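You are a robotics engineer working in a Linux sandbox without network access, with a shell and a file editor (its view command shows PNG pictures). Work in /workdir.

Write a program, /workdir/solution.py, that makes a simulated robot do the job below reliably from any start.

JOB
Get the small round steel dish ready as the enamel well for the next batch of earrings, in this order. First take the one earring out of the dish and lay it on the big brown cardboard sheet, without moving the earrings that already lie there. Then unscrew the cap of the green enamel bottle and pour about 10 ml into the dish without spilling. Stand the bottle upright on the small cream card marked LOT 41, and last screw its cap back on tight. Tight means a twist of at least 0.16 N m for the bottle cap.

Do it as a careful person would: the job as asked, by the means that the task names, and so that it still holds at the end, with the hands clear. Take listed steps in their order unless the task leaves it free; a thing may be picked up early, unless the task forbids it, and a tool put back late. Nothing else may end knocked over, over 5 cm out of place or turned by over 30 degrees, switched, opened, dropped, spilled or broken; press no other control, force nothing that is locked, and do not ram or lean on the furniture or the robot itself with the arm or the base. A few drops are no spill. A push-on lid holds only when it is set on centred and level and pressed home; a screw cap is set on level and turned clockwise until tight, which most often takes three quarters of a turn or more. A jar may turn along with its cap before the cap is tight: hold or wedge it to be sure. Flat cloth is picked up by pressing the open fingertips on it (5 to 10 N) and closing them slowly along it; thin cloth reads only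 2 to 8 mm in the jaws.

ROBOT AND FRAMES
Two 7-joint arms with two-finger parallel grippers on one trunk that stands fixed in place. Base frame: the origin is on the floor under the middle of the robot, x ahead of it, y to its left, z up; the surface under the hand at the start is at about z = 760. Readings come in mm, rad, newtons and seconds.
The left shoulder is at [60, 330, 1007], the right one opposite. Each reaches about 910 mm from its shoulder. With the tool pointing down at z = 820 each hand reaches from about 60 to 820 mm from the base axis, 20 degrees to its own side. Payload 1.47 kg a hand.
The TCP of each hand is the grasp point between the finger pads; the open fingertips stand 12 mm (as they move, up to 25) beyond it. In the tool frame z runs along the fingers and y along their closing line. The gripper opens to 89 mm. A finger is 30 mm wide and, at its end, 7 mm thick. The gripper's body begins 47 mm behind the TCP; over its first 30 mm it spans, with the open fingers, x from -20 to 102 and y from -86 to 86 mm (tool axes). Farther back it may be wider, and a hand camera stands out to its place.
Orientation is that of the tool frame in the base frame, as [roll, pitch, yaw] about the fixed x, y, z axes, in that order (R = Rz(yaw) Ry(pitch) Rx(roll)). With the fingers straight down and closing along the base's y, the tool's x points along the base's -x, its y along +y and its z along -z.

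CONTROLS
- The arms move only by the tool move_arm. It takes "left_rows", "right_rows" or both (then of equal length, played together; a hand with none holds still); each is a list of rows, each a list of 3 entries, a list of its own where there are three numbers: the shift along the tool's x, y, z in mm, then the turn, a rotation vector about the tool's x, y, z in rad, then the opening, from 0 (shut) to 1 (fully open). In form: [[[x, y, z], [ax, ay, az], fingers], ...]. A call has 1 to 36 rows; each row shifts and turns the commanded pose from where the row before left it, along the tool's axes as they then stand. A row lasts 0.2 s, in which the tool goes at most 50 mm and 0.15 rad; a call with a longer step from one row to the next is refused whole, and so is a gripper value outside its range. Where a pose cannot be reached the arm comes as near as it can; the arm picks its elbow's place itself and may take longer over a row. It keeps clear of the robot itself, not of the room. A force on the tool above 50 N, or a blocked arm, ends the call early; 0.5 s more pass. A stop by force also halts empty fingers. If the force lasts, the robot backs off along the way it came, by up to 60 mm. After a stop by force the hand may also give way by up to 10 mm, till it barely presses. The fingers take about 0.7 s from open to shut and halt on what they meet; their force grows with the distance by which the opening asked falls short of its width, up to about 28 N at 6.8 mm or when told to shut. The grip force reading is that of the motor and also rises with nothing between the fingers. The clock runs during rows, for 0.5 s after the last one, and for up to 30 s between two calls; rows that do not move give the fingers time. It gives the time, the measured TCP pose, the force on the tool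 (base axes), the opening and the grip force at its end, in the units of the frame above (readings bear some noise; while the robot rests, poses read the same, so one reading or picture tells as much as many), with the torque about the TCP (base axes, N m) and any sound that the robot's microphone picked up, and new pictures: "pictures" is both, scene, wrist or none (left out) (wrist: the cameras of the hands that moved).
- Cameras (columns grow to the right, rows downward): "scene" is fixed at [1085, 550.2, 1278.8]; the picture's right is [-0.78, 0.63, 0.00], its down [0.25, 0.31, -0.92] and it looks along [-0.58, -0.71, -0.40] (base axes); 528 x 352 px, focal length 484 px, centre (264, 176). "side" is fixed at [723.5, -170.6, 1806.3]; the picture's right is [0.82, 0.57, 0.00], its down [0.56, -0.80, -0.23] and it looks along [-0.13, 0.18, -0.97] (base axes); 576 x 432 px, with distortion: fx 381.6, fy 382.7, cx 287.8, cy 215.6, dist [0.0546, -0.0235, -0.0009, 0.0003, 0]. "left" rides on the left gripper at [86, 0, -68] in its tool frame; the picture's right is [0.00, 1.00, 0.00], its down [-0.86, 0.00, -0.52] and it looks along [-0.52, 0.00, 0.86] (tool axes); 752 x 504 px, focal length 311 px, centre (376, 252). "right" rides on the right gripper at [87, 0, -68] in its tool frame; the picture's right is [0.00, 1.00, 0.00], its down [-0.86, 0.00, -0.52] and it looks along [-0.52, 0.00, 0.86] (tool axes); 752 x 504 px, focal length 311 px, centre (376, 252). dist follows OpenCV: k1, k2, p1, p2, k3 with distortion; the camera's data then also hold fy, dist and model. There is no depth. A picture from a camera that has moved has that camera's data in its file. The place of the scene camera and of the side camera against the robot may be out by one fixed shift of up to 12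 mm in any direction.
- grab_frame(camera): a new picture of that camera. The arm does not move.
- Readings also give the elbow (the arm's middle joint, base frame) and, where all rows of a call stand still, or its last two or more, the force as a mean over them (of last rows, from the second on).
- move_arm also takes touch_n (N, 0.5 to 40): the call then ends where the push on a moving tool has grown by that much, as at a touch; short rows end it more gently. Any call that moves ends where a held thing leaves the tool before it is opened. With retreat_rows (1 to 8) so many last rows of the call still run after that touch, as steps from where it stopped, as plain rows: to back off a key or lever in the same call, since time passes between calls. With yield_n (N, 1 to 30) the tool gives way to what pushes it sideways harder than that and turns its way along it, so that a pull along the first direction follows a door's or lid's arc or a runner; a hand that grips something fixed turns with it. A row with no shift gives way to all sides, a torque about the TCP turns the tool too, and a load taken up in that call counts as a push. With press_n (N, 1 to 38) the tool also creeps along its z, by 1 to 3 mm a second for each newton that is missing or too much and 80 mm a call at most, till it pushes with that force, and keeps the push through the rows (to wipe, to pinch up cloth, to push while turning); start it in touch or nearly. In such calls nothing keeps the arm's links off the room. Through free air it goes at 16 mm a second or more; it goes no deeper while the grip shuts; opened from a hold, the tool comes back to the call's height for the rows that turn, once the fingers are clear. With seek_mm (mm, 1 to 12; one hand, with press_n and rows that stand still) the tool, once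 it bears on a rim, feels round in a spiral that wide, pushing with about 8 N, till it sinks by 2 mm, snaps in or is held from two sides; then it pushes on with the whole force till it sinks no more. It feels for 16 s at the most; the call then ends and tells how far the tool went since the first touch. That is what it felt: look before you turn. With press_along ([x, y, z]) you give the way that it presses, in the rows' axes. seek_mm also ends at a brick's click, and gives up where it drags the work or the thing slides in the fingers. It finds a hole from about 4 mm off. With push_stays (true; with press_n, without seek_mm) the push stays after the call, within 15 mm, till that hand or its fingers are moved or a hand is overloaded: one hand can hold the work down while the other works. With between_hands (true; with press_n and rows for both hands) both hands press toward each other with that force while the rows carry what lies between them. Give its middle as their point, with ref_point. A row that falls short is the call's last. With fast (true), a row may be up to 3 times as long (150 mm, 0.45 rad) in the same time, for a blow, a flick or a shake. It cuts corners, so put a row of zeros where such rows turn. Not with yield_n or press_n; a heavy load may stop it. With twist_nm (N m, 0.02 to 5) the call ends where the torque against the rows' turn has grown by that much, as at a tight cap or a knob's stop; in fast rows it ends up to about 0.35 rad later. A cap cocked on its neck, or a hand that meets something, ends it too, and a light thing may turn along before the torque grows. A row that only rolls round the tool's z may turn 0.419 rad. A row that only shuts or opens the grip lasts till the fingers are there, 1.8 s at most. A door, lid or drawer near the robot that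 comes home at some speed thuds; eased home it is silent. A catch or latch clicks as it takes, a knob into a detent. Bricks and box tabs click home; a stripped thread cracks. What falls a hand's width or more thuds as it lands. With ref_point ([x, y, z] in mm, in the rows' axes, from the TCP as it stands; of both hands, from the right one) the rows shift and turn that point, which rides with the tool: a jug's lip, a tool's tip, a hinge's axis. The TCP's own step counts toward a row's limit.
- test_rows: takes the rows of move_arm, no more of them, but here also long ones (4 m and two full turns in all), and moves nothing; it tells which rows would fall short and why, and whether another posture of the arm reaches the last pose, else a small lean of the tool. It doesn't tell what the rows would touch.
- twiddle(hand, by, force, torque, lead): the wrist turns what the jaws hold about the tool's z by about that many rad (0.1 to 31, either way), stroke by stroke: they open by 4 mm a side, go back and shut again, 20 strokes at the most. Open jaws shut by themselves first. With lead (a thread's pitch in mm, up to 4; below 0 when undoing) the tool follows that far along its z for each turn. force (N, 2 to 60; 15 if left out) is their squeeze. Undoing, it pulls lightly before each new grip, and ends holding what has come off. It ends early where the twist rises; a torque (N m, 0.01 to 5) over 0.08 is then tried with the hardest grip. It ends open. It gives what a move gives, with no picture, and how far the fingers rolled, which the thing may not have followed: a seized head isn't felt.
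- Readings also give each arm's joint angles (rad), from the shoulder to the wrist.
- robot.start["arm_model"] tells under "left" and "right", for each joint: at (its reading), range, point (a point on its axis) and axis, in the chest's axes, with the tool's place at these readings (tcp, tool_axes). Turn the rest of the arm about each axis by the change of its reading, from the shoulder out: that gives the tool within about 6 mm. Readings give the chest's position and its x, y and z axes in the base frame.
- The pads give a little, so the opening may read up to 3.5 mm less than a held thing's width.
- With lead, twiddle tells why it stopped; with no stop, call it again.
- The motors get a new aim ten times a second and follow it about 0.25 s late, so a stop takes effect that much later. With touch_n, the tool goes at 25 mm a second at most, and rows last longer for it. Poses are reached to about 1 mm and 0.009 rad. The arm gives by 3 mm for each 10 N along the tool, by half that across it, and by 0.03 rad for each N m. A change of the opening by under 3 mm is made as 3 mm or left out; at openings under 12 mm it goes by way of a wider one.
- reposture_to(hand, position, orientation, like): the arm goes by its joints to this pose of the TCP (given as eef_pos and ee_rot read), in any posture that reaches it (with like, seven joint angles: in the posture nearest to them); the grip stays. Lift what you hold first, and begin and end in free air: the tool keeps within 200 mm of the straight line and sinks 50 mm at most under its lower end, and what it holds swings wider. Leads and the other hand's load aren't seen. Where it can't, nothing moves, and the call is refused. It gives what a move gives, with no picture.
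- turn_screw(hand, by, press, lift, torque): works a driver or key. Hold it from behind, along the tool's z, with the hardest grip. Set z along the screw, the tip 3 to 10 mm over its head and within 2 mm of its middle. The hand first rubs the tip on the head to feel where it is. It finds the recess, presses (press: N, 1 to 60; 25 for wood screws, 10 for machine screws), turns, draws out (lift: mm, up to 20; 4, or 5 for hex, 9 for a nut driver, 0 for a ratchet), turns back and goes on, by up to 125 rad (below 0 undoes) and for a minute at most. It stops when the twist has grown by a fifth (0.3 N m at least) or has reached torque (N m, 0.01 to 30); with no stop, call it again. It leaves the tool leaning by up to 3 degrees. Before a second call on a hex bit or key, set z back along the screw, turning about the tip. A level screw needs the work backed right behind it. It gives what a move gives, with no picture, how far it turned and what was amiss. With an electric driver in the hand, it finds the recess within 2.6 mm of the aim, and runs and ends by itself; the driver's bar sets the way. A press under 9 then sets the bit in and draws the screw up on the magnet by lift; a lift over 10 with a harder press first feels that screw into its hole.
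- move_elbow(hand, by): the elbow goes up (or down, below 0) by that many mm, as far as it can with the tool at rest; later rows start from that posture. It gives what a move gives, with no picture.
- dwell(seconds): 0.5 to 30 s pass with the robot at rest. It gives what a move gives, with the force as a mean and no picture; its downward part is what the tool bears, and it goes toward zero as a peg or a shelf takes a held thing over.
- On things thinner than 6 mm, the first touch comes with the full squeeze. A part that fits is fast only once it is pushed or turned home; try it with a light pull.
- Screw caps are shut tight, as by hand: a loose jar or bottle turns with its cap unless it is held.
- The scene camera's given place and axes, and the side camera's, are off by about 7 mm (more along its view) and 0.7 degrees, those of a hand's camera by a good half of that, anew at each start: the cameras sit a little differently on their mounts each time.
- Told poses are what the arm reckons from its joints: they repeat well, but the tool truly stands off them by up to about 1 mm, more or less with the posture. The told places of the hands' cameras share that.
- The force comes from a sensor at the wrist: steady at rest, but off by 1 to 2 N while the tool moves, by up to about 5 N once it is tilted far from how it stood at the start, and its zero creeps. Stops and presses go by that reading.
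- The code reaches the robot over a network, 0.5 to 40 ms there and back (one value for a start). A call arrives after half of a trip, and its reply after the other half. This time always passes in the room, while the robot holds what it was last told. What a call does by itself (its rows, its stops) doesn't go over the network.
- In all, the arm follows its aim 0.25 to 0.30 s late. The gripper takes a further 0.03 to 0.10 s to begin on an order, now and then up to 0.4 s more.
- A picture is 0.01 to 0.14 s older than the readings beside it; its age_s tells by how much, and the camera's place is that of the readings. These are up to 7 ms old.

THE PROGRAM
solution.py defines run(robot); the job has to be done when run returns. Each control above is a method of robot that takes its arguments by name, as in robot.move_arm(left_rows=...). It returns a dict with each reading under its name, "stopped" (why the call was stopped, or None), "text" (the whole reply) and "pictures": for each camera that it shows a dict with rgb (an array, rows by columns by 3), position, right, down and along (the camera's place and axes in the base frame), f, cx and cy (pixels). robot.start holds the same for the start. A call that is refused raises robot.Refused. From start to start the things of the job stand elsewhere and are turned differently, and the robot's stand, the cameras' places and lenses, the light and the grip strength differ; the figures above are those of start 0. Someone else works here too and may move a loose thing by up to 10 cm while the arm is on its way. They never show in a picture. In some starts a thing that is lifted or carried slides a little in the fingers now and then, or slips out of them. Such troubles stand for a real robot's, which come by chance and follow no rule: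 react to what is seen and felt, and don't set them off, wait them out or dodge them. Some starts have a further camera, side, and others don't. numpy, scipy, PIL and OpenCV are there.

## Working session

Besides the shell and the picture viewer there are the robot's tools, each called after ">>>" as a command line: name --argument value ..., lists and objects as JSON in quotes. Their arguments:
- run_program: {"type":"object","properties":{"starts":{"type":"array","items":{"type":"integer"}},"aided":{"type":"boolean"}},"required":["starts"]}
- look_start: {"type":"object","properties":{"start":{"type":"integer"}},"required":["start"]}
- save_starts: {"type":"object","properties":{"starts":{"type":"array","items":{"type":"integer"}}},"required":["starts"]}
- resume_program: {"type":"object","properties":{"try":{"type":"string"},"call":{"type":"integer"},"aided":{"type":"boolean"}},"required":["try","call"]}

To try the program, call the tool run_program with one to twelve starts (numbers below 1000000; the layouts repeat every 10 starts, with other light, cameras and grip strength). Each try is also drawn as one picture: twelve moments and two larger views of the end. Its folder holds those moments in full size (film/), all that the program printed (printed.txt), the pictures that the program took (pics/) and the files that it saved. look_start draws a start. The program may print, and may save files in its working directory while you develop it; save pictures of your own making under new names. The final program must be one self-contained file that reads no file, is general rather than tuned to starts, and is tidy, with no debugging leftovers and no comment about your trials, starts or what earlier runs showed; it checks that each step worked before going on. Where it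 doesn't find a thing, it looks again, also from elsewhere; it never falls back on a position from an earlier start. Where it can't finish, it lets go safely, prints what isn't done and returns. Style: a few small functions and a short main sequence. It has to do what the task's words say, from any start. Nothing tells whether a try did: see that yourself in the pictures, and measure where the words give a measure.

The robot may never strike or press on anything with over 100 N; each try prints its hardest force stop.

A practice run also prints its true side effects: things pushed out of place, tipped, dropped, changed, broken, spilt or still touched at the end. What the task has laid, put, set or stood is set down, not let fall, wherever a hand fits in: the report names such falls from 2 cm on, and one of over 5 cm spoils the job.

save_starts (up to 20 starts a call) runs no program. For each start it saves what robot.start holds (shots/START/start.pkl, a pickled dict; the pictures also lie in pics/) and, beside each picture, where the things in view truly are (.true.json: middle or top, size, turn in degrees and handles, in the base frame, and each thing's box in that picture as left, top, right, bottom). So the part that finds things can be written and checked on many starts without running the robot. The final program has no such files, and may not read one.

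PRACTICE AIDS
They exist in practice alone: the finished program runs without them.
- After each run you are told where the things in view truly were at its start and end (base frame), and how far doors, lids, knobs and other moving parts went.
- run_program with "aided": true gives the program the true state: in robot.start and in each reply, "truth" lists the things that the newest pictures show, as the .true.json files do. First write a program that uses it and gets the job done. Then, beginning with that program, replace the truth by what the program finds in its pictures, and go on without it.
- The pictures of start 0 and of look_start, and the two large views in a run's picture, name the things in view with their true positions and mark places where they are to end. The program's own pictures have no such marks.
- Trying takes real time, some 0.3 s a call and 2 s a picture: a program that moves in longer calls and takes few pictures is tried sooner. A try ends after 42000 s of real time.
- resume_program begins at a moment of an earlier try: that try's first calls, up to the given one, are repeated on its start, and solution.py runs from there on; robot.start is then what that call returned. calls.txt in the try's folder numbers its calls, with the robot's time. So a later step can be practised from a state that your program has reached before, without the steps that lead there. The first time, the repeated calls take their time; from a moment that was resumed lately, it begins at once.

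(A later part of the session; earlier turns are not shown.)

View /workdir/v/a.png

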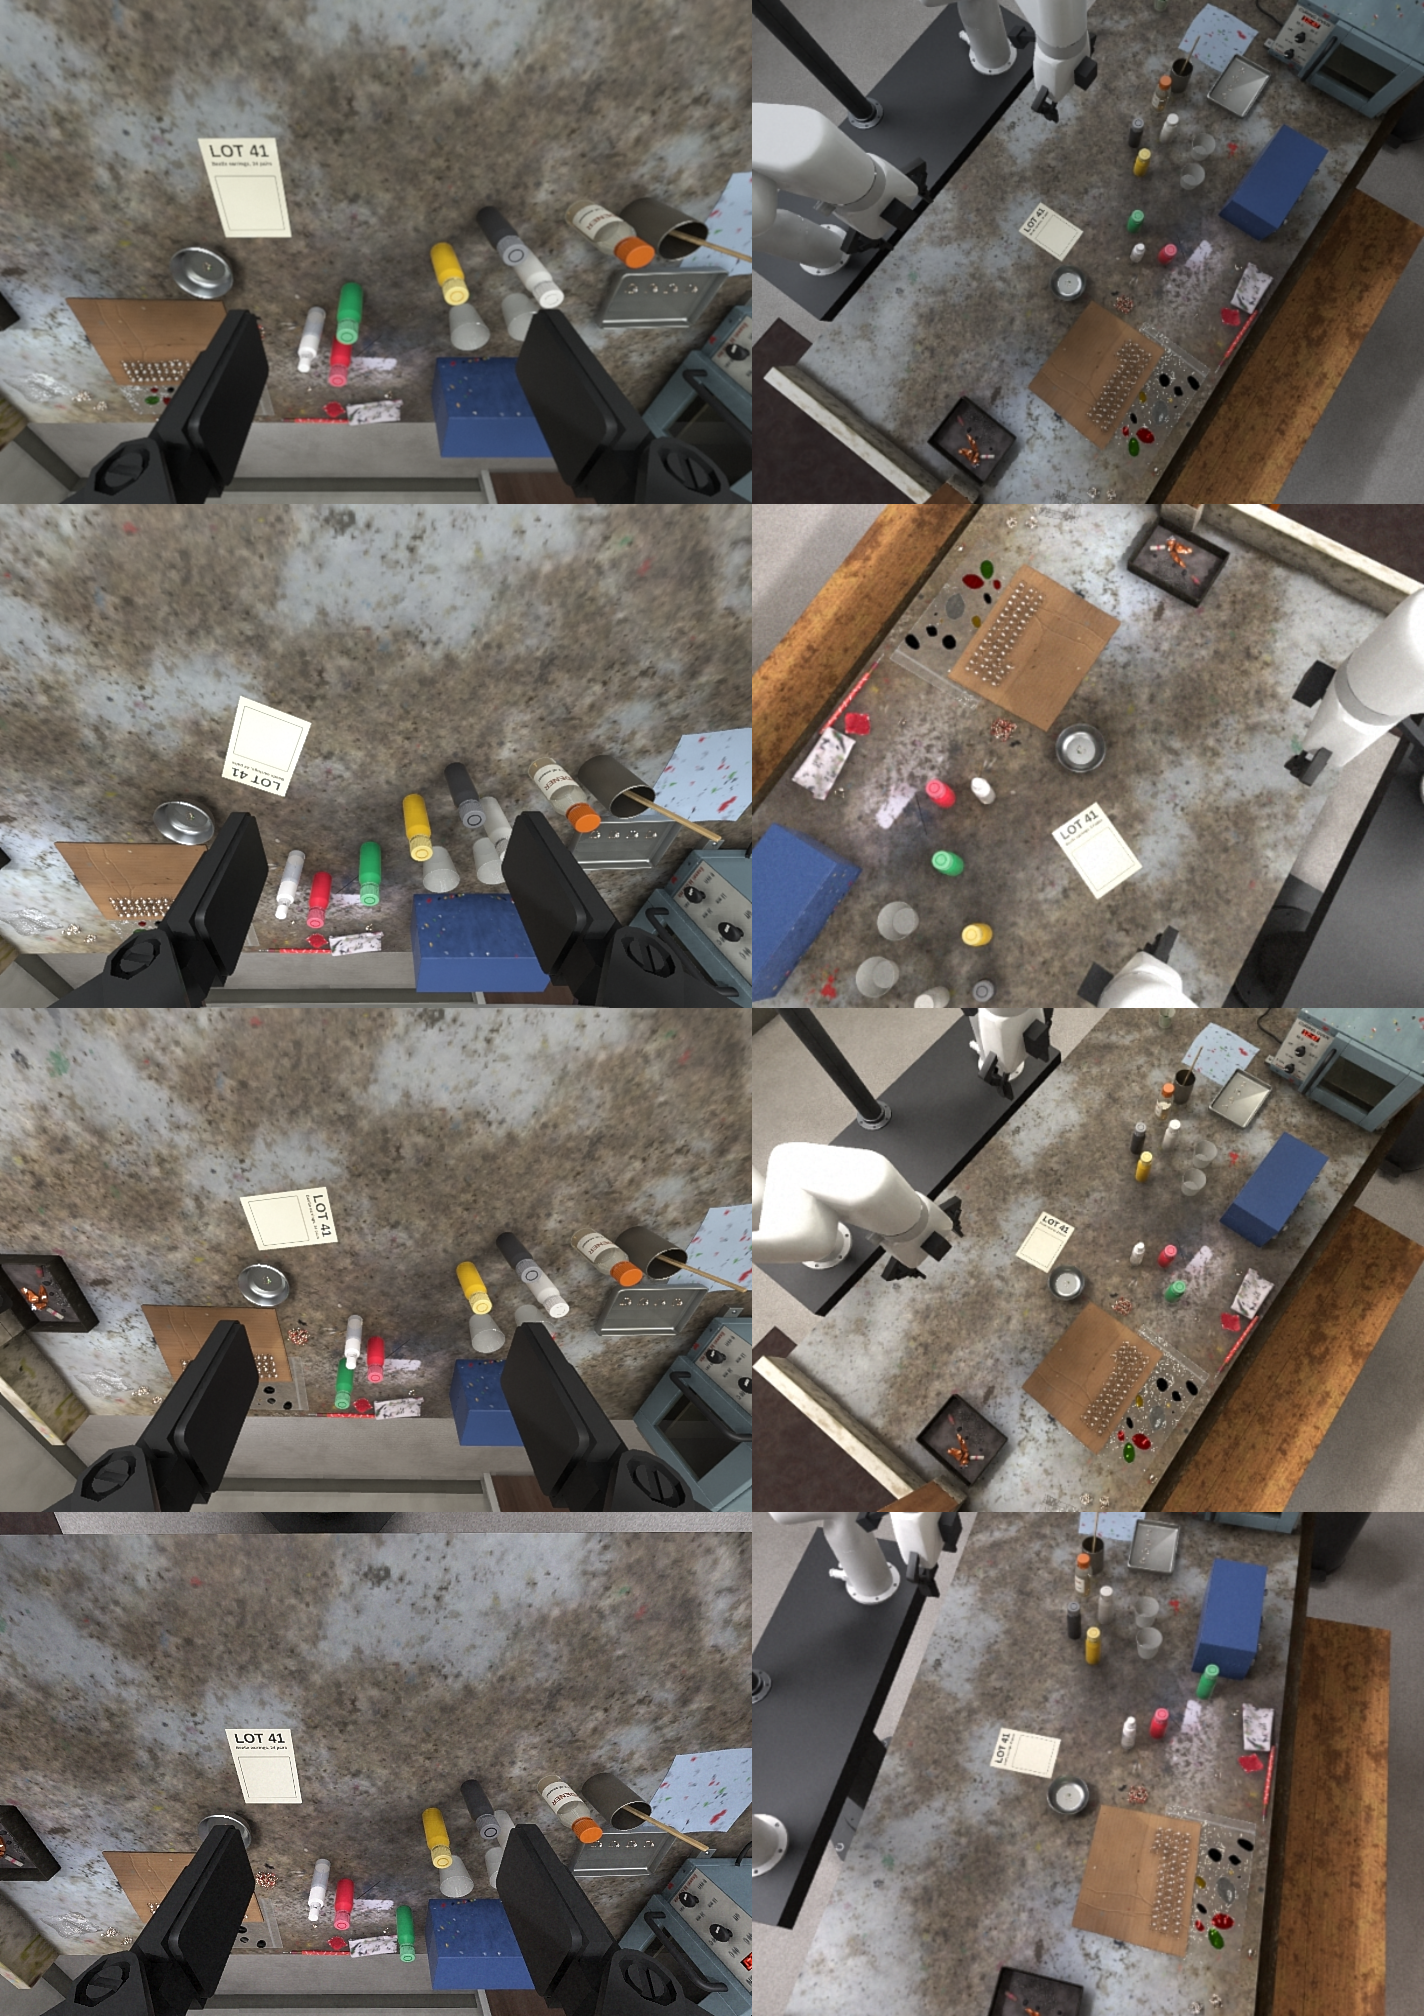

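View /workdir/v/b.png

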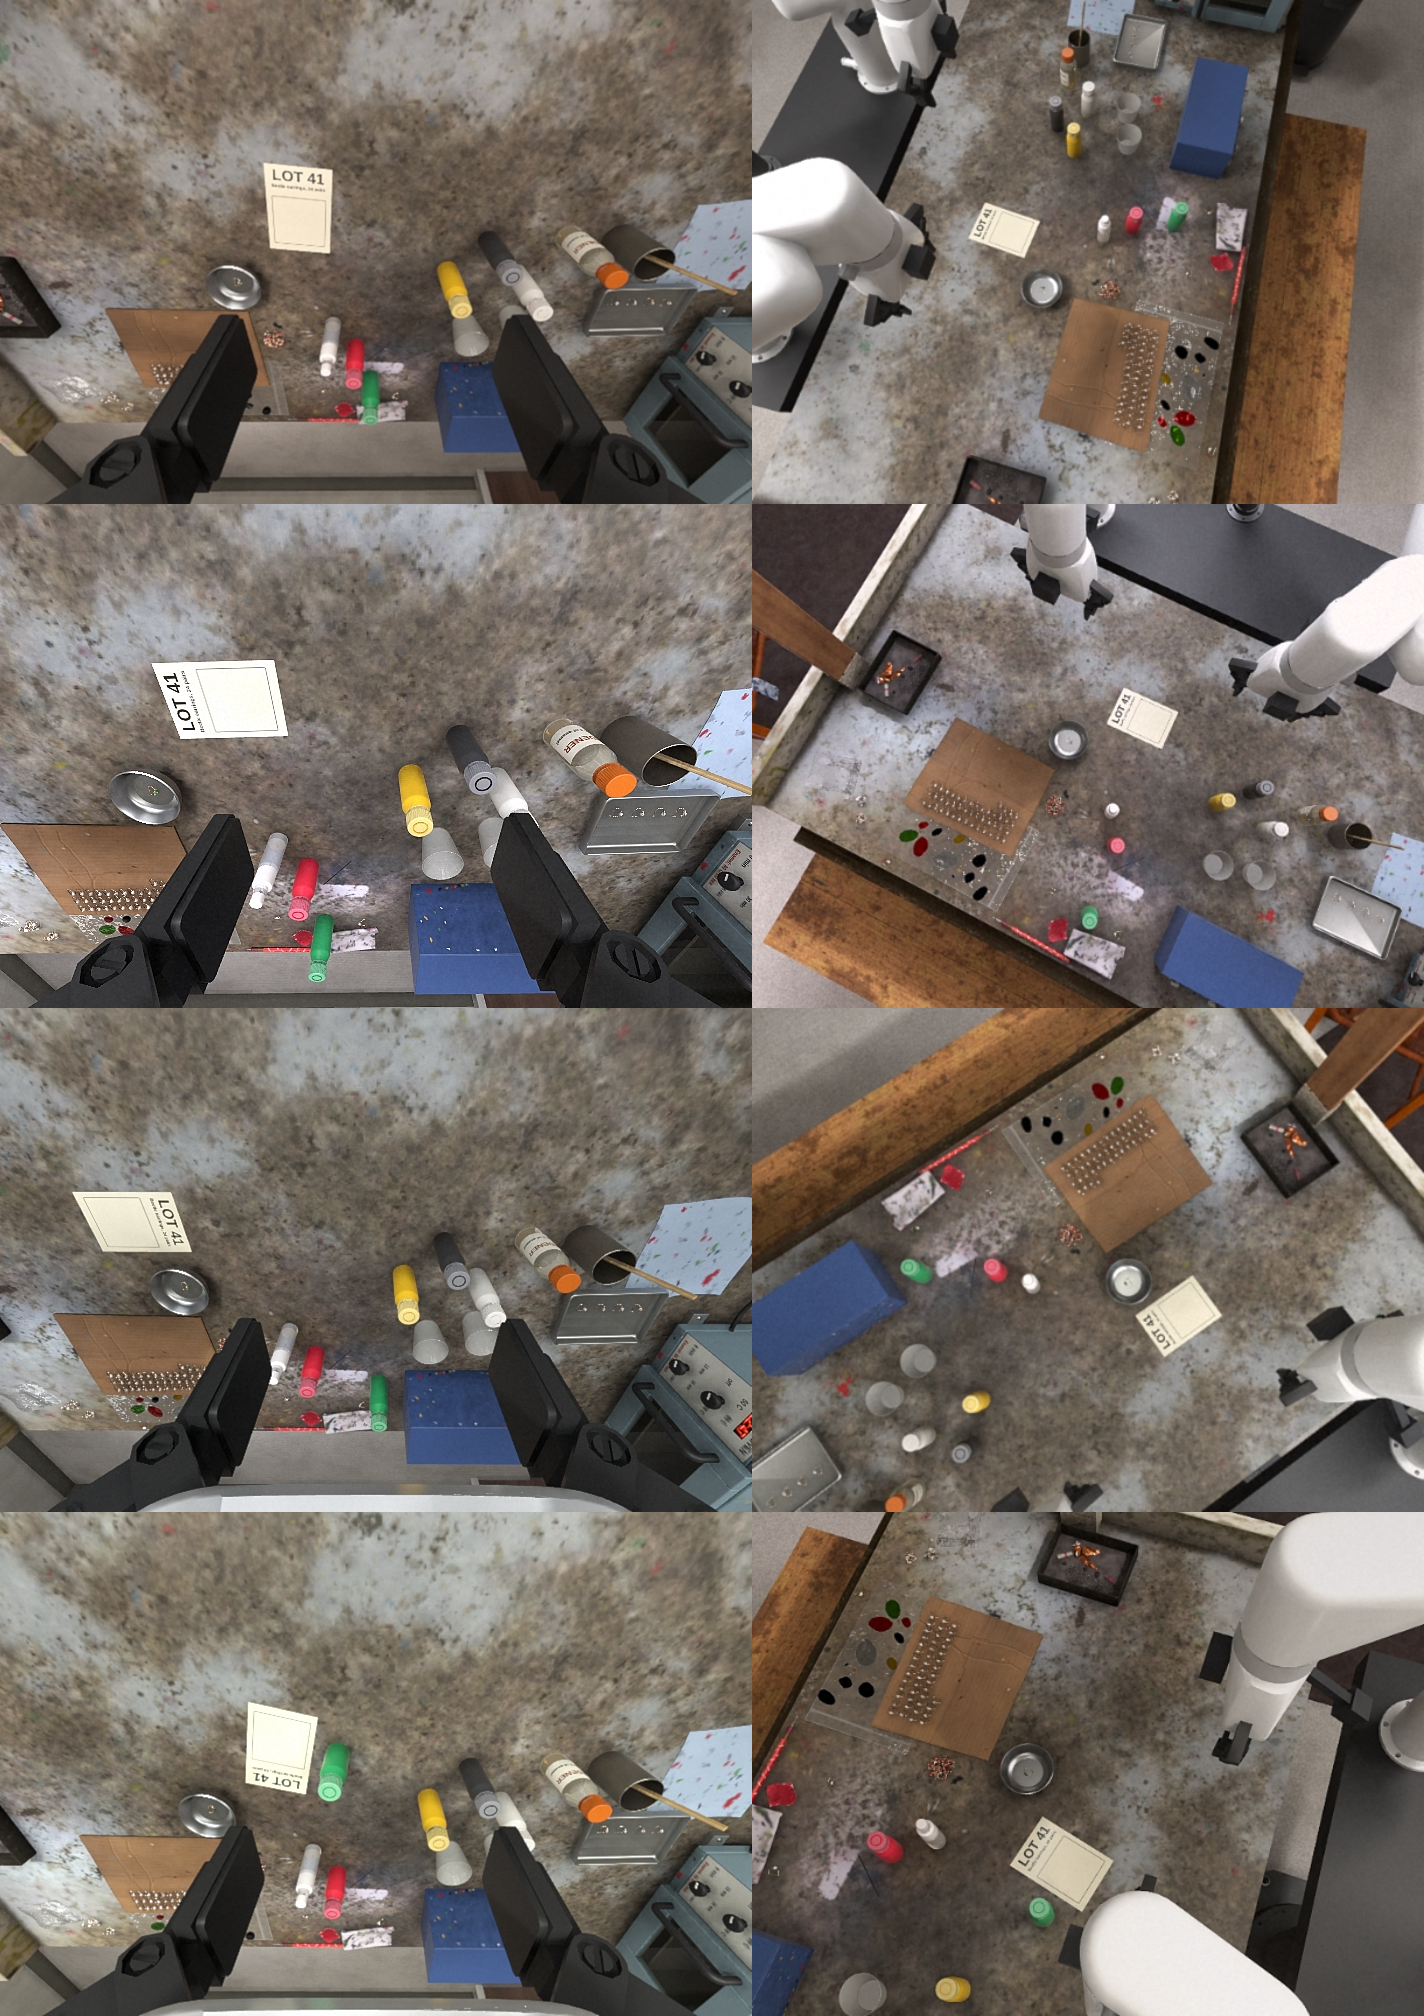

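```bash
cd /workdir; cat > lib0.py <<'E'
import numpy as np, cv2, pickle
from scipy.spatial.transform import Rotation as Rot
def rot(axis,a): 
    axis=np.array(axis,float); return Rot.from_rotvec(axis/np.linalg.norm(axis)*a).as_matrix()
def aim(az,tilt):
    """tool z leans by tilt from straight down toward azimuth az; tool x (camera) is on the az/up side"""
    return rot([0,0,1],az)@rot([0,1,0],-tilt)@np.diag([1.,-1,-1])
class Arm:
    def __init__(s,robot,name,st):
        s.robot=robot;s.name=name;s.st=st;s.grip=min(1,st['r'][name+'_opening']/88.8)
    @property
    def p(s): return np.array(s.st['r'][s.name+'_eef_pos'],float)
    @property
    def R(s): return Rot.from_euler('xyz',s.st['r'][s.name+'_ee_rot']).as_matrix()
    def rd(s,k): return s.st['r'][s.name+'_'+k]
    def rows(s,p,R,step=40,turn=.13):
        p0,R0=s.p,s.R
        w=Rot.from_matrix(R0.T@R).as_rotvec()
        n=int(max(1,np.ceil(np.linalg.norm(p-p0)/step),np.ceil(np.linalg.norm(w)/turn)))
        return [[list((R0@Rot.from_rotvec(w*i/n).as_matrix()).T@(p-p0)/n),list(w/n),s.grip] for i in range(n)]
    def send(s,rows,**k):
        k.setdefault('pictures','none')
        for i in range(0,len(rows),36):
            r=s.robot.move_arm(**{s.name+'_rows':[[[float(v) for v in a],[float(v) for v in b],float(c)] for a,b,c in rows[i:i+36]]},**k)
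            s.st['r']=r
            if r['stopped']: print(s.name,'STOP',r['stopped']);break
        return r
    def go(s,p=None,R=None,step=40,turn=.13,**k):
        p=s.p if p is None else np.array(p,float);R=s.R if R is None else R
        r=s.send(s.rows(p,R,step,turn),**k)
        print(s.name,'go',np.round(p,1),'err',np.round(s.p-p,1),round(Rot.from_matrix(R.T@s.R).magnitude(),3),'F',s.rd('wrist_force'),'q',s.rd('joint angles'),'t',r['clock'])
        return r
    def fingers(s,mm):
        s.grip=mm/88.8
        r=s.send([[[0,0,0],[0,0,0],s.grip]])
        print(s.name,'fingers',mm,s.rd('opening'),s.rd('finger_force'),s.p,s.rd('wrist_force'))
    def look(s,tag=None):
        r=s.robot.grab_frame(camera=s.name)
        pic=r['pictures'][s.name]
        if tag: pickle.dump((pic,{k:v for k,v in r.items() if k!='pictures'},s.p,s.R),open(tag+'.pkl','wb'))
        return pic
def thing(r,name):
    t=r['truth']
    if isinstance(t,dict): t=t.get('things',t)
    return [x for x in t if x['name']==name][0]
E
cat > e1.py <<'E'
def run(robot):
    st={'r':robot.start}
    print(robot.start['truth'])
    L,R=Arm(robot,'left',st),Arm(robot,'right',st)
    D=aim(np.pi,0)
    R.go([590,-60,900],D); R.look('a1')
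    r=robot.grab_frame(camera='right'); print(r['text'],list(r))
    R.go([590,-60,830],D); R.look('a2')
    R.fingers(30); R.look('a3')
    R.go([590,-60,860],D)
    R.go([450,-200,810],D)
    for o in (88.8,60,40,30,20,10,0):
        R.fingers(o)
        r=R.go([450,-200,760],D,step=3,touch_n=3)
        if o==30: print(r['text'])
        st['r']=robot.dwell(seconds=.5); print('  dwell',R.p,R.rd('wrist_force'))
        R.go([450,-200,795],D)
    R.look('a4')
    R.go([450,-200,950],D)
    L.go([639,145,920],D); L.look('a5')
    L.go([600,145,900],D); L.look('a6')
E
cat lib0.py e1.py > solution.py
```

```text
(no output)
```

>>> run_program --starts '[0]' --aided true

```text
start 0: the program ran to its end; ended at 47 s after 43 calls; force stops 0; side effects: none; picture: runs/002_start0/film.png
truly, at the start (base frame, mm): green earring middle [590.0, -61.0, 769.0], turned 90.0 degrees; cardboard sheet middle [758.0, -184.0, 762.0], turned 90.0 degrees; green enamel bottle middle [639.0, 145.0, 806.0], turned -72.0 degrees; steel dish middle [590.0, -60.0, 774.0], turned 90.0 degrees; lot card middle [480.0, 20.0, 760.0], turned 90.0 degrees; bottle cap middle [515.0, 330.0, 852.0], turned 90.0 degrees; bottle cap middle [570.0, 275.0, 852.0], turned 90.0 degrees; bottle cap middle [639.0, 145.0, 848.0], turned -72.0 degrees; black enamel bottle middle [515.0, 330.0, 808.0], turned 90.0 degrees; yellow enamel bottle middle [570.0, 275.0, 808.0], turned 90.0 degrees; bottle cap middle [575.0, 385.0, 852.0], turned 90.0 degrees; bottle cap middle [510.0, 450.0, 864.0], turned -90.0 degrees; spray button middle [685.0, 86.0, 861.0], slid to -0.0 (shut 0.0, open 5.0); white enamel bottle middle [575.0, 385.0, 808.0], turned 90.0 degrees; hardener bottle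 middle [510.0, 450.0, 814.0], turned -90.0 degrees; thinner spray bottle middle [685.0, 86.0, 805.0], turned 30.0 degrees
truly, at the end (base frame, mm): green earring middle [590.0, -61.0, 769.0], turned 90.0 degrees; cardboard sheet middle [758.0, -184.0, 762.0], turned 90.0 degrees; green enamel bottle middle [639.0, 145.0, 806.0], turned -72.0 degrees; steel dish middle [590.0, -60.0, 774.0], turned 90.0 degrees; lot card middle [480.0, 20.0, 760.0], turned 90.0 degrees; bottle cap middle [639.0, 145.0, 848.0], turned -72.0 degrees; spray button middle [685.0, 86.0, 861.0], slid to -0.0 (shut 0.0, open 5.0); thinner spray bottle middle [685.0, 86.0, 805.0], turned 30.0 degrees; bottle cap middle [570.0, 275.0, 852.0], turned 90.0 degrees; bottle cap middle [742.0, 125.0, 837.0], turned 90.0 degrees; yellow enamel bottle middle [570.0, 275.0, 808.0], turned 90.0 degrees; red enamel bottle middle [742.0, 125.0, 800.0], turned 90.0 degrees; toothpick middle [721.0, 54.0, 761.0], turned 117.0 degrees; bottle cap middle [515.0, 330.0, 852.0], turned 90.0 degrees; stained stirring stick middle [761.0, 168.0, 761.0], turned 140.0 degrees; black enamel bottle middle [515.0, 330.0, 808.0], turned 90.0 degrees
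truly, parts that move: spray button slides from 0 (shut) to 5 (open) mm: -0 at the start, -0 to -0 on the way, -0 at the end
 0.1, 1007.0]
chest axes: [[1.0, 0.0, 0.0], [0.0, 1.0, 0.0], [0.0, 0.0, 1.0]]
stopped in row 5 (right hand): the force on the tool changed by as much as was asked; the commanded pose now lies on the row's line, as far along as the tool got
  dwell [ 449.9 -199.5  785.1] [-0.1, 0.1, 0.1]
right go [ 450. -200.  795.] err [-0.4 -1.1 -0.3] 0.003 F [-0.3, -0.1, 0.0] q [0.99, 0.155, -0.656, 2.463, 0.178, 0.562, -2.955] t 27.6
right fingers 20 19.6 0.2 [ 450.1 -200.4  794.7] [0.0, 0.0, 0.1]
right STOP stopped in row 5 (right hand): the force on the tool changed by as much as was asked; the commanded pose now lies on the row's line, as far along as the tool got
right go [ 450. -200.  760.] err [ 0.2  0.1 25.5] 0.003 F [-0.1, 0.0, 0.2] q [0.974, 0.187, -0.634, 2.461, 0.216, 0.539, -2.979] t 30.1
  dwell [ 450.3 -199.8  785.5] [0.0, 0.0, 0.2]
right go [ 450. -200.  795.] err [ 0.  -1.   0.4] 0.006 F [-0.1, 0.3, 0.4] q [0.984, 0.155, -0.649, 2.457, 0.166, 0.571, -2.944] t 31.9
right fingers 10 10.4 0.1 [ 449.8 -201.1  795.1] [-0.3, 0.0, -0.2]
right STOP stopped in row 5 (right hand): the force on the tool changed by as much as was asked; the commanded pose now lies on the row's line, as far along as the tool got
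right go [ 450. -200.  760.] err [-0.4 -0.7 25.6] 0.006 F [-0.1, 0.0, 0.1] q [0.969, 0.187, -0.628, 2.459, 0.204, 0.545, -2.969] t 34.4
  dwell [ 449.7 -200.5  785.6] [-0.4, -0.1, 0.2]
right go [ 450. -200.  795.] err [ 0.2 -0.9  0.4] 0.007 F [0.2, -0.8, 0.1] q [0.967, 0.152, -0.637, 2.459, 0.183, 0.565, -2.962] t 36.2
right fingers 0 0.0 22.4 [ 449.9 -200.5  795.3] [0.0, -0.2, -0.1]
right STOP stopped in row 6 (right hand): the force on the tool changed by as much as was asked; the commanded pose now lies on the row's line, as far along as the tool got
right go [ 450. -200.  760.] err [ 0.1 -0.4 24.8] 0.008 F [-0.2, 0.3, 0.6] q [0.951, 0.187, -0.613, 2.461, 0.225, 0.538, -2.993] t 38.8
  dwell [ 450.2 -200.5  784.8] [-0.4, 0.4, 0.5]
right go [ 450. -200.  795.] err [-0.2  0.7 -0.2] 0.01 F [0.0, 0.3, 0.2] q [0.974, 0.154, -0.635, 2.459, 0.157, 0.564, -2.922] t 40.6
right go [ 450. -200.  950.] err [-0.4 -1.   0.1] 0.003 F [-0.4, 0.2, -0.1] q [0.958, -0.218, -0.606, 2.281, -0.141, 1.042, -2.707] t 42.0
left go [639. 145. 920.] err [ 0.1 -0.3  1.3] 0.002 F [0.3, 0.2, 0.1] q [0.527, 0.522, -0.283, 1.485, 0.152, 1.157, -2.923] t 44.7
left go [600. 145. 900.] err [-0.1 -0.3 -1.4] 0.003 F [0.1, 0.1, 0.2] q [0.565, 0.412, -0.274, 1.716, 0.126, 1.033, -2.896] t 46.5
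```

```bash
cd /workdir; ls runs/002_start0 runs/002_start0/pics; tail -n +2 runs/002_start0/printed.txt | cut -c1-260 | head -90; head -5 runs/002_start0/calls.txt
```

```text
runs/002_start0:
a1.pkl
a2.pkl
a3.pkl
a4.pkl
a5.pkl
a6.pkl
calls.txt
film
film.png
pics
printed.txt
solution.py

runs/002_start0/pics:
000_left.json
000_left.png
000_right.json
000_right.png
000_scene.json
000_scene.png
000_side.json
000_side.png
002_right.json
002_right.png
003_right.json
003_right.png
005_right.json
005_right.png
007_right.json
007_right.png
045_right.json
045_right.png
048_left.json
048_left.png
051_left.json
051_left.png
right go [590. -60. 900.] err [ 0.2 -0.2  0.6] 0.004 F [0.0, 0.1, 0.4] q [0.948, 0.553, -0.604, 1.583, 0.339, 1.112, -2.876] t 2.4
taken ['stopped', 'text', 'taken', 'truth', 'pictures']
right go [590. -60. 830.] err [-0.8 -0.1 -1.4] 0.004 F [-0.2, -0.1, -0.1] q [0.93, 0.642, -0.562, 1.662, 0.403, 0.953, -2.923] t 3.7
right fingers 30 30.0 0.1 [589.1 -59.9 828.8] [0.0, 0.1, -0.3]
right go [590. -60. 860.] err [ 0.8 -0.1  0.6] 0.004 F [0.1, 0.2, 0.0] q [0.93, 0.6, -0.572, 1.627, 0.367, 1.025, -2.894] t 5.8
right go [ 450. -200.  810.] err [-0.8  0.4  0.4] 0.004 F [0.0, 0.2, 0.2] q [1.059, 0.11, -0.73, 2.454, 0.129, 0.611, -2.911] t 7.7
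right fingers 88.8 88.4 0.1 [ 449.5 -199.8  810.4] [0.0, 0.1, 0.1]
right STOP stopped in row 15 (right hand): the force on the tool changed by as much as was asked; the commanded pose now lies on the row's line, as far along as the tool got
right go [ 450. -200.  760.] err [ 0.6  0.3 12.8] 0.003 F [0.0, -0.5, 0.6] q [0.99, 0.237, -0.641, 2.456, 0.293, 0.513, -3.035] t 12.3
  dwell [ 450.6 -199.7  772.8] [-0.1, -0.2, 0.6]
right go [ 450. -200.  795.] err [-0.8 -0.7 -0.7] 0.007 F [0.1, 0.0, 0.0] q [1.021, 0.159, -0.686, 2.463, 0.188, 0.564, -2.953] t 14.1
right fingers 60 60.5 0.1 [ 450.  -200.1  794.4] [0.0, -0.1, -0.1]
right STOP stopped in row 7 (right hand): the force on the tool changed by as much as was asked; the commanded pose now lies on the row's line, as far along as the tool got
right go [ 450. -200.  760.] err [-0.2 -0.5 21.3] 0.002 F [-0.1, -0.2, 0.1] q [0.993, 0.204, -0.649, 2.461, 0.246, 0.531, -3.002] t 16.9
  dwell [ 449.6 -200.3  781.3] [0.1, -0.1, 0.2]
right go [ 450. -200.  795.] err [-1.  -0.1  0.1] 0.002 F [-0.2, 0.0, 0.0] q [1.011, 0.155, -0.674, 2.461, 0.182, 0.565, -2.953] t 18.7
right fingers 40 40.4 0.0 [ 449.  -200.1  795.1] [-0.1, -0.1, -0.1]
right STOP stopped in row 5 (right hand): the force on the tool changed by as much as was asked; the commanded pose now lies on the row's line, as far along as the tool got
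right go [ 450. -200.  760.] err [ 0.2  0.1 24.4] 0.003 F [-0.2, -0.1, 0.6] q [0.99, 0.194, -0.648, 2.461, 0.229, 0.538, -2.988] t 21.5
  dwell [ 450.1 -199.9  784.4] [0.1, -0.1, 0.2]
right go [ 450. -200.  795.] err [ 0.2 -0.5 -0.6] 0.007 F [-0.1, 0.0, 0.0] q [1.0, 0.159, -0.665, 2.459, 0.183, 0.564, -2.95] t 23.2
right fingers 30 30.4 0.1 [ 450.3 -200.5  794.5] [0.0, 0.1, -0.1]
right STOP stopped in row 5 (right hand): the force on the tool changed by as much as was asked; the commanded pose now lies on the row's line, as far along as the tool got
right go [ 450. -200.  760.] err [-0.1  0.4 25.1] 0.007 F [-0.1, 0.1, 0.3] q [0.984, 0.188, -0.642, 2.461, 0.22, 0.539, -2.974] t 25.8
clock: 25.8
left_eef_pos: [422.7, 189.1, 1074.5]
left_ee_rot: [3.141, 0.0, 3.14]
left_wrist_force: [0.0, 0.1, -0.1]
left_moment: [-0.03, 0.0, 0.0]
left_opening: 88.8
left_finger_force: 0.1
left_joint angles: [0.672, -0.314, -0.253, 2.042, -0.079, 1.407, -2.698]
left_elbow: [35.0, 366.9, 1301.0]
right_eef_pos: [449.9, -199.6, 785.1]
right_ee_rot: [3.141, 0.002, 3.135]
right_wrist_force: [-0.1, 0.1, 0.3]
right_moment: [-0.01, -0.03, 0.0]
right_opening: 30.4
right_finger_force: 0.1
right_joint angles: [0.984, 0.188, -0.642, 2.461, 0.22, 0.539, -2.974]
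right_elbow: [139.0, -267.1, 1287.1]
right joints allow a turn about the tool's z of: [6.283, -0.175]
chest position: [-0.2, 0.1, 1007.0]
chest axes: [[1.0, 0.0, 0.0], [0.0, 1.0, 0.0], [0.0, 0.0, 1.0]]
stopped in row 5 (right hand): the force on the tool changed by as much as was asked; the commanded pose now lies on the row's line, as far along as the tool got
  dwell [ 449.9 -199.5  785.1] [-0.1, 0.1, 0.1]
right go [ 450. -200.  795.] err [-0.4 -1.1 -0.3] 0.003 F [-0.3, -0.1, 0.0] q [0.99, 0.155, -0.656, 2.463, 0.178, 0.562, -2.955] t 27.6
right fingers 20 19.6 0.2 [ 450.1 -200.4  794.7] [0.0, 0.0, 0.1]
right STOP stopped in row 5 (right hand): the force on the tool changed by as much as was asked; the commanded pose now lies on the row's line, as far along as the tool got
right go [ 450. -200.  760.] err [ 0.2  0.1 25.5] 0.003 F [-0.1, 0.0, 0.2] q [0.974, 0.187, -0.634, 2.461, 0.216, 0.539, -2.979] t 30.1
  dwell [ 450.3 -199.8  785.5] [0.0, 0.0, 0.2]
right go [ 450. -200.  795.] err [ 0.  -1.   0.4] 0.006 F [-0.1, 0.3, 0.4] q [0.984, 0.155, -0.649, 2.457, 0.166, 0.571, -2.944] t 31.9
right fingers 10 10.4 0.1 [ 449.8 -201.1  795.1] [-0.3, 0.0, -0.2]
right STOP stopped in row 5 (right hand): the force on the tool changed by as much as was asked; the commanded pose now lies on the row's line, as far along as the tool got
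right go [ 450. -200.  760.] err [-0.4 -0.7 25.6] 0.006 F [-0.1, 0.0, 0.1] q [0.969, 0.187, -0.628, 2.459, 0.204, 0.545, -2.969] t 34.4
  dwell [ 449.7 -200.5  785.6] [-0.4, -0.1, 0.2]
right go [ 450. -200.  795.] err [ 0.2 -0.9  0.4] 0.007 F [0.2, -0.8, 0.1] q [0.967, 0.152, -0.637, 2.459, 0.183, 0.565, -2.962] t 36.2
right fingers 0 0.0 22.4 [ 449.9 -200.5  795.3] [0.0, -0.2, -0.1]
right STOP stopped in row 6 (right hand): the force on the tool changed by as much as was asked; the commanded pose now lies on the row's line, as far along as the tool got
right go [ 450. -200.  760.] err [ 0.1 -0.4 24.8] 0.008 F [-0.2, 0.3, 0.6] q [0.951, 0.187, -0.613, 2.461, 0.225, 0.538, -2.993] t 38.8
  dwell [ 450.2 -200.5  784.8] [-0.4, 0.4, 0.5]
right go [ 450. -200.  795.] err [-0.2  0.7 -0.2] 0.01 F [0.0, 0.3, 0.2] q [0.974, 0.154, -0.635, 2.459, 0.157, 0.564, -2.922] t 40.6
right go [ 450. -200.  950.] err [-0.4 -1.   0.1] 0.003 F [-0.4, 0.2, -0.1] q [0.958, -0.218, -0.606, 2.281, -0.141, 1.042, -2.707] t 42.0
left go [639. 145. 920.] err [ 0.1 -0.3  1.3] 0.002 F [0.3, 0.2, 0.1] q [0.527, 0.522, -0.283, 1.485, 0.152, 1.157, -2.923] t 44.7
left go [600. 145. 900.] err [-0.1 -0.3 -1.4] 0.003 F [0.1, 0.1, 0.2] q [0.565, 0.412, -0.274, 1.716, 0.126, 1.033, -2.896] t 46.5
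1 2.4 s move_arm
2 2.4 s grab_frame
3 2.5 s grab_frame
4 3.7 s move_arm
5 3.7 s grab_frame
```

```bash
cd /workdir; cat > mont.py <<'E'
import sys,cv2,numpy as np
# mont.py out cols scale [x0,y0,x1,y1] files...
out,cols,sc=sys.argv[1],int(sys.argv[2]),float(sys.argv[3]);a=sys.argv[4:];box=None
if a[0].count(',')==3: box=list(map(int,a[0].split(',')));a=a[1:]
ims=[]
for f in a:
    im=cv2.imread(f)
    if box: im=im[box[1]:box[3],box[0]:box[2]]
    im=cv2.resize(im,None,fx=sc,fy=sc,interpolation=cv2.INTER_CUBIC if sc>1 else cv2.INTER_AREA)
    p=f.split('/');cv2.putText(im,(p[1][-10:]+' ' if len(p)>2 else '')+p[-1][:-4],(3,12),0,.4,(0,255,255),1);ims.append(im)
h=max(i.shape[0] for i in ims);w=max(i.shape[1] for i in ims)
ims=[np.pad(i,((0,h-i.shape[0]),(0,w-i.shape[1]),(0,0))) for i in ims]
while len(ims)%cols: ims.append(np.zeros_like(ims[0]))
cv2.imwrite(out,np.vstack([np.hstack(ims[i:i+cols]) for i in range(0,len(ims),cols)]))
E
P=runs/002_start0/pics; python3 mont.py v/a.png 2 1 $P/002_right.png $P/007_right.png $P/048_left.png $P/045_right.png;  python3 mont.py v/b.png 1 4 290,150,470,300 $P/005_right.png
```

```text
(no output)
```

View /workdir/v/a.png

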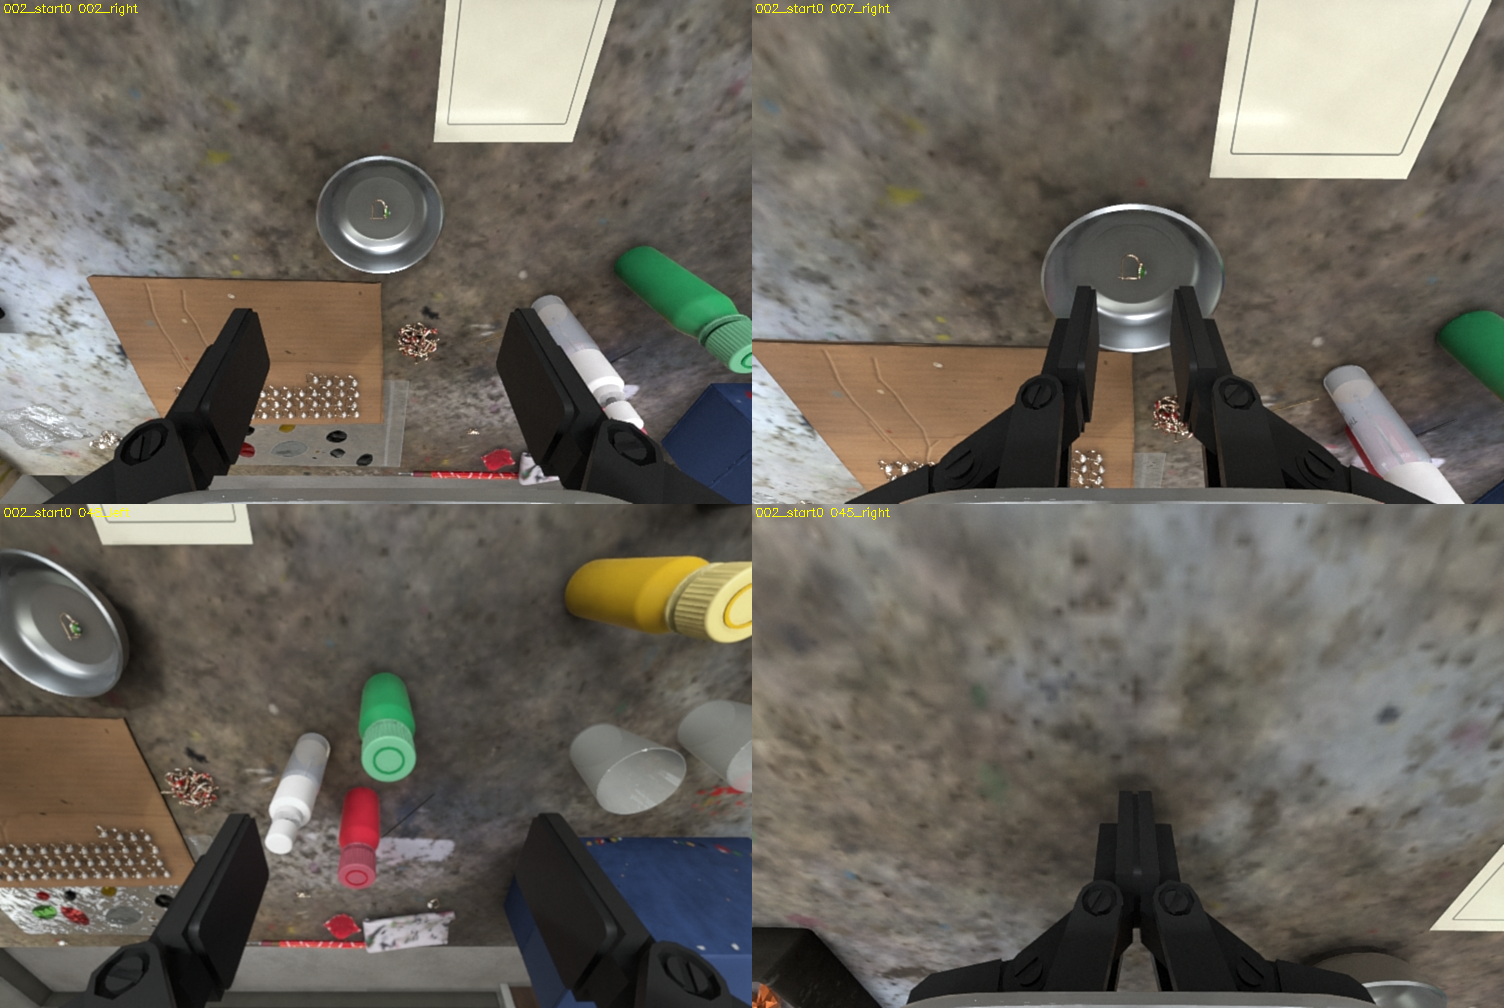

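View /workdir/v/b.png

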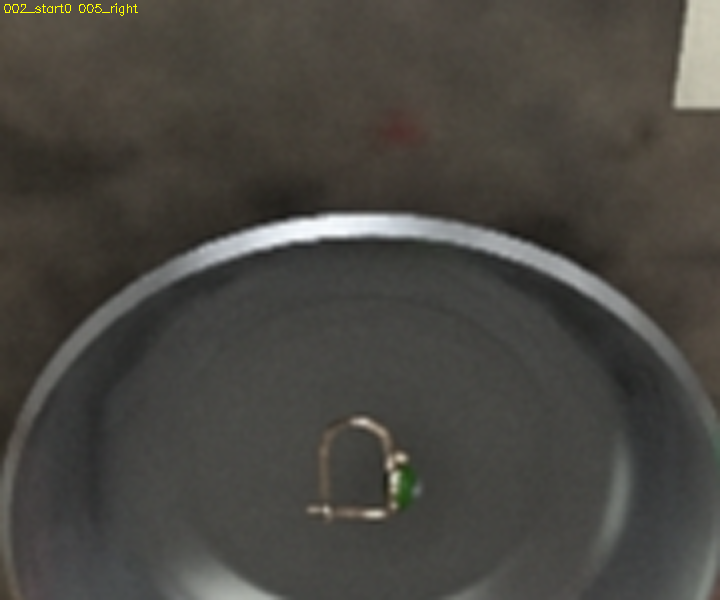

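```bash
cd /workdir; cat > kin.py <<'E'
from scipy.optimize import least_squares
def fk(model,q,chest=np.array([0,0,1007.])):
    R=np.eye(3);t=np.zeros(3);pts=[]
    for a,p,ax,q0 in zip(q,model['point'],model['axis'],model['at']):
        pts.append(R@p+t+chest)
        S=rot(ax,a-q0); t=t+R@(p-S@p); R=R@S
    return R@model['tcp']+t+chest, R@np.array(model['tool_axes']).T, np.array(pts)
def ik(model,p,R,q0):
    lo,hi=np.array(model['range']).T
    def res(q):
        a,B,_=fk(model,q)
        return np.r_[a-p,300*Rot.from_matrix(R.T@B).as_rotvec(),.5*(q-q0)]
    s=least_squares(res,np.clip(q0,lo+.06,hi-.06),bounds=(lo+.05,hi-.05))
    return s.x,np.linalg.norm(s.fun[:6])
E
cat > t1.py <<'E'
exec(open('lib0.py').read());exec(open('kin.py').read())
np.set_printoptions(precision=2,suppress=True,linewidth=200)
d=pickle.load(open('shots/0/start.pkl','rb'));M=d['arm_model']
print(fk(M['right'],[0.99,0.155,-0.656,2.463,0.178,0.562,-2.955])[:2])
r=np.radians
for az in (45,70,90):
  for P in ([400,-50,805],[480,20,805],[540,104,805],[488,-102,805]):
    for q0 in ([.5,.3,-.4,1.5,1.5,1.5,0],[.5,.3,-.4,1.5,-1.5,1.5,0]):
      q,e=ik(M['right'],np.array(P),aim(r(az),r(85)),np.array(q0))
      pts=fk(M['right'],q)[2]
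      print(az,P,q,round(e,1),'elbow',pts[3].round(),'wrist',pts[4].round())
E
python3 t1.py
```

```text
(array([ 449.11, -201.08,  794.26]), array([[-1., -0.,  0.],
       [-0.,  1.,  0.],
       [-0.,  0., -1.]]))
45 [400, -50, 805] [ 0.99  0.46 -0.35  2.84  3.    1.63 -3.  ] 5.1 elbow [ 170. -195. 1248.] wrist [ 228. -216.  902.]
45 [400, -50, 805] [-0.33  1.44  0.68  2.63 -0.65 -1.61 -1.05] 0.0 elbow [ 350. -395. 1005.] wrist [ 177. -180.  789.]
45 [480, 20, 805] [ 0.87  0.54 -0.23  2.5   3.    1.39 -3.  ] 5.7 elbow [ 194. -189. 1232.] wrist [ 308. -147.  902.]
45 [480, 20, 805] [ 0.31  1.11  0.31  2.27 -0.29 -1.61 -0.33] 0.0 elbow [ 326. -228. 1092.] wrist [ 284. -141.  755.]
45 [540, 104, 805] [ 0.81  0.68 -0.13  2.13  3.    1.16 -3.  ] 14.6 elbow [ 220. -172. 1202.] wrist [376. -70. 904.]
45 [540, 104, 805] [ 0.57  1.14  0.16  1.93 -0.14 -1.38 -0.13] 0.0 elbow [ 298. -169. 1083.] wrist [354. -67. 751.]
45 [488, -102, 805] [ 1.08  0.64 -0.69  2.68  2.84  1.66 -2.79] 0.0 elbow [ 187. -163. 1218.] wrist [ 300. -253.  897.]
45 [488, -102, 805] [ 2.16 -1.67 -2.29  2.58 -0.77 -0.95 -1.3 ] 0.0 elbow [ 253. -548.  944.] wrist [ 261. -225.  806.]
70 [400, -50, 805] [ 0.84  0.56 -0.55  2.68  2.28  1.71 -2.98] 0.0 elbow [ 209. -205. 1232.] wrist [ 307. -271.  901.]
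70 [400, -50, 805] [-0.55  1.25  0.53  2.5  -1.25 -1.07 -0.64] 0.0 elbow [ 323. -461. 1056.] wrist [ 271. -271.  766.]
70 [480, 20, 805] [ 0.96  0.68 -0.55  2.38  2.45  1.59 -2.79] 0.0 elbow [ 208. -165. 1206.] wrist [ 373. -196.  897.]
70 [480, 20, 805] [ 2.36 -1.69 -2.2   2.29 -1.08 -0.5  -0.93] 0.0 elbow [ 293. -503.  942.] wrist [ 338. -194.  781.]
70 [540, 104, 805] [ 1.05  0.84 -0.56  2.06  2.59  1.42 -2.63] 0.0 elbow [ 207. -128. 1169.] wrist [ 423. -109.  892.]
70 [540, 104, 805] [-0.02  1.31  0.55  1.78 -1.05 -0.98 -0.18] 0.0 elbow [ 355. -309. 1040.] wrist [ 441. -128.  752.]
70 [488, -102, 805] [ 0.61  0.66 -0.56  2.43  2.09  1.72 -2.87] 0.0 elbow [ 252. -230. 1211.] wrist [ 387. -320.  899.]
70 [488, -102, 805] [-0.66  1.25  0.55  2.16 -1.57 -0.96 -0.19] 0.0 elbow [ 308. -487. 1058.] wrist [ 388. -334.  752.]
90 [400, -50, 805] [ 0.53  0.6  -0.4   2.43  1.79  1.67 -2.96] 0.0 elbow [ 248. -243. 1221.] wrist [ 386. -289.  901.]
90 [400, -50, 805] [ 1.66 -1.97 -2.17  2.49 -0.9   0.44 -1.39] 0.0 elbow [ 128. -583.  865.] wrist [ 325. -297.  813.]
90 [480, 20, 805] [ 0.65  0.74 -0.4   2.13  1.95  1.62 -2.77] 0.0 elbow [ 259. -205. 1190.] wrist [ 452. -220.  897.]
90 [480, 20, 805] [-0.2   1.29  0.48  1.71 -1.75 -1.05  0.23] 0.0 elbow [ 353. -366. 1044.] wrist [ 498. -232.  753.]
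90 [540, 104, 805] [ 0.74  0.9  -0.39  1.81  2.09  1.52 -2.59] 0.0 elbow [ 266. -170. 1150.] wrist [ 500. -136.  891.]
90 [540, 104, 805] [ 0.11  1.44  0.39  1.16 -1.68 -1.09  0.55] 0.0 elbow [ 353. -279.  996.] wrist [ 580. -147.  762.]
90 [488, -102, 805] [ 0.33  0.73 -0.38  2.15  1.66  1.71 -2.83] 0.0 elbow [ 286. -274. 1193.] wrist [ 464. -342.  898.]
90 [488, -102, 805] [ 1.74 -1.97 -1.96  2.23 -0.65  0.65 -1.51] 0.0 elbow [ 153. -579.  874.] wrist [ 412. -348.  822.]
```

```bash
cd /workdir; cat > e2.py <<'E'
def run(robot):
    st={'r':robot.start};r_=np.radians
    L,R=Arm(robot,'left',st),Arm(robot,'right',st)
    D=aim(np.pi,0)
    e=np.array(thing(robot.start,'green earring')['centre']);b=np.array(thing(robot.start,'green enamel bottle')['centre'])
    R.grip=24/88.8
    R.go([e[0],e[1],815],D)
    R.go([e[0],e[1],780],D,step=2,touch_n=2)
    R.go(R.p+[0,0,.5],D)
    R.fingers(0); 
    R.go([e[0],e[1],840],D,step=10); R.look('b1'); print(R.rd('opening'))
    R.go([700,-200,815],D,step=20)
    R.go([700,-200,780],D,step=2,touch_n=2)
    R.fingers(24);R.go([700,-200,850],D); R.look('b2')
    R.grip=1
    R.go([420,-250,950],aim(r_(90),0))
    R.go([420,-220,900],aim(r_(90),r_(85)))
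    L.grip=50/88.8
    L.go([550,200,1000],aim(r_(90),0))
    L.go([b[0]-20,b[1],950],aim(r_(0),r_(40)))
    L.go([b[0],b[1],852],aim(r_(0),r_(40)),step=15); L.look('b3')
    L.fingers(0)
    L.go([b[0],b[1],900]); L.look('b4')
    L.go([420,-100,900],aim(r_(30),r_(40)))
    L.go([420,-100,862],aim(r_(30),r_(40)))
    L.go([420,-100,845],aim(r_(30),r_(40)),step=2,touch_n=2)
    L.fingers(50)
    L.go(L.p+[0,0,80])
    R.go([420,-200,805],aim(r_(90),r_(85)));R.look('b5')
    R.go([420,-108,805],aim(r_(90),r_(85)),step=15)
    R.fingers(0);R.look('b6')
    L.go([420,-100,930],aim(r_(90),0));L.look('b7')
    L.go([420,-100,866],aim(r_(90),0),step=10)
    L.fingers(0);R.look('b8');print(robot.grab_frame(camera='scene')['truth'])
    print(st['r']['text'])
    r=robot.twiddle(hand='left',by=-8,force=30,lead=-3);st['r']=r;print(r['text'])
    R.look('b9');L.look('b10');print(robot.grab_frame(camera='scene')['truth'])
E
cat lib0.py e2.py > solution.py
```

```text
(no output)
```

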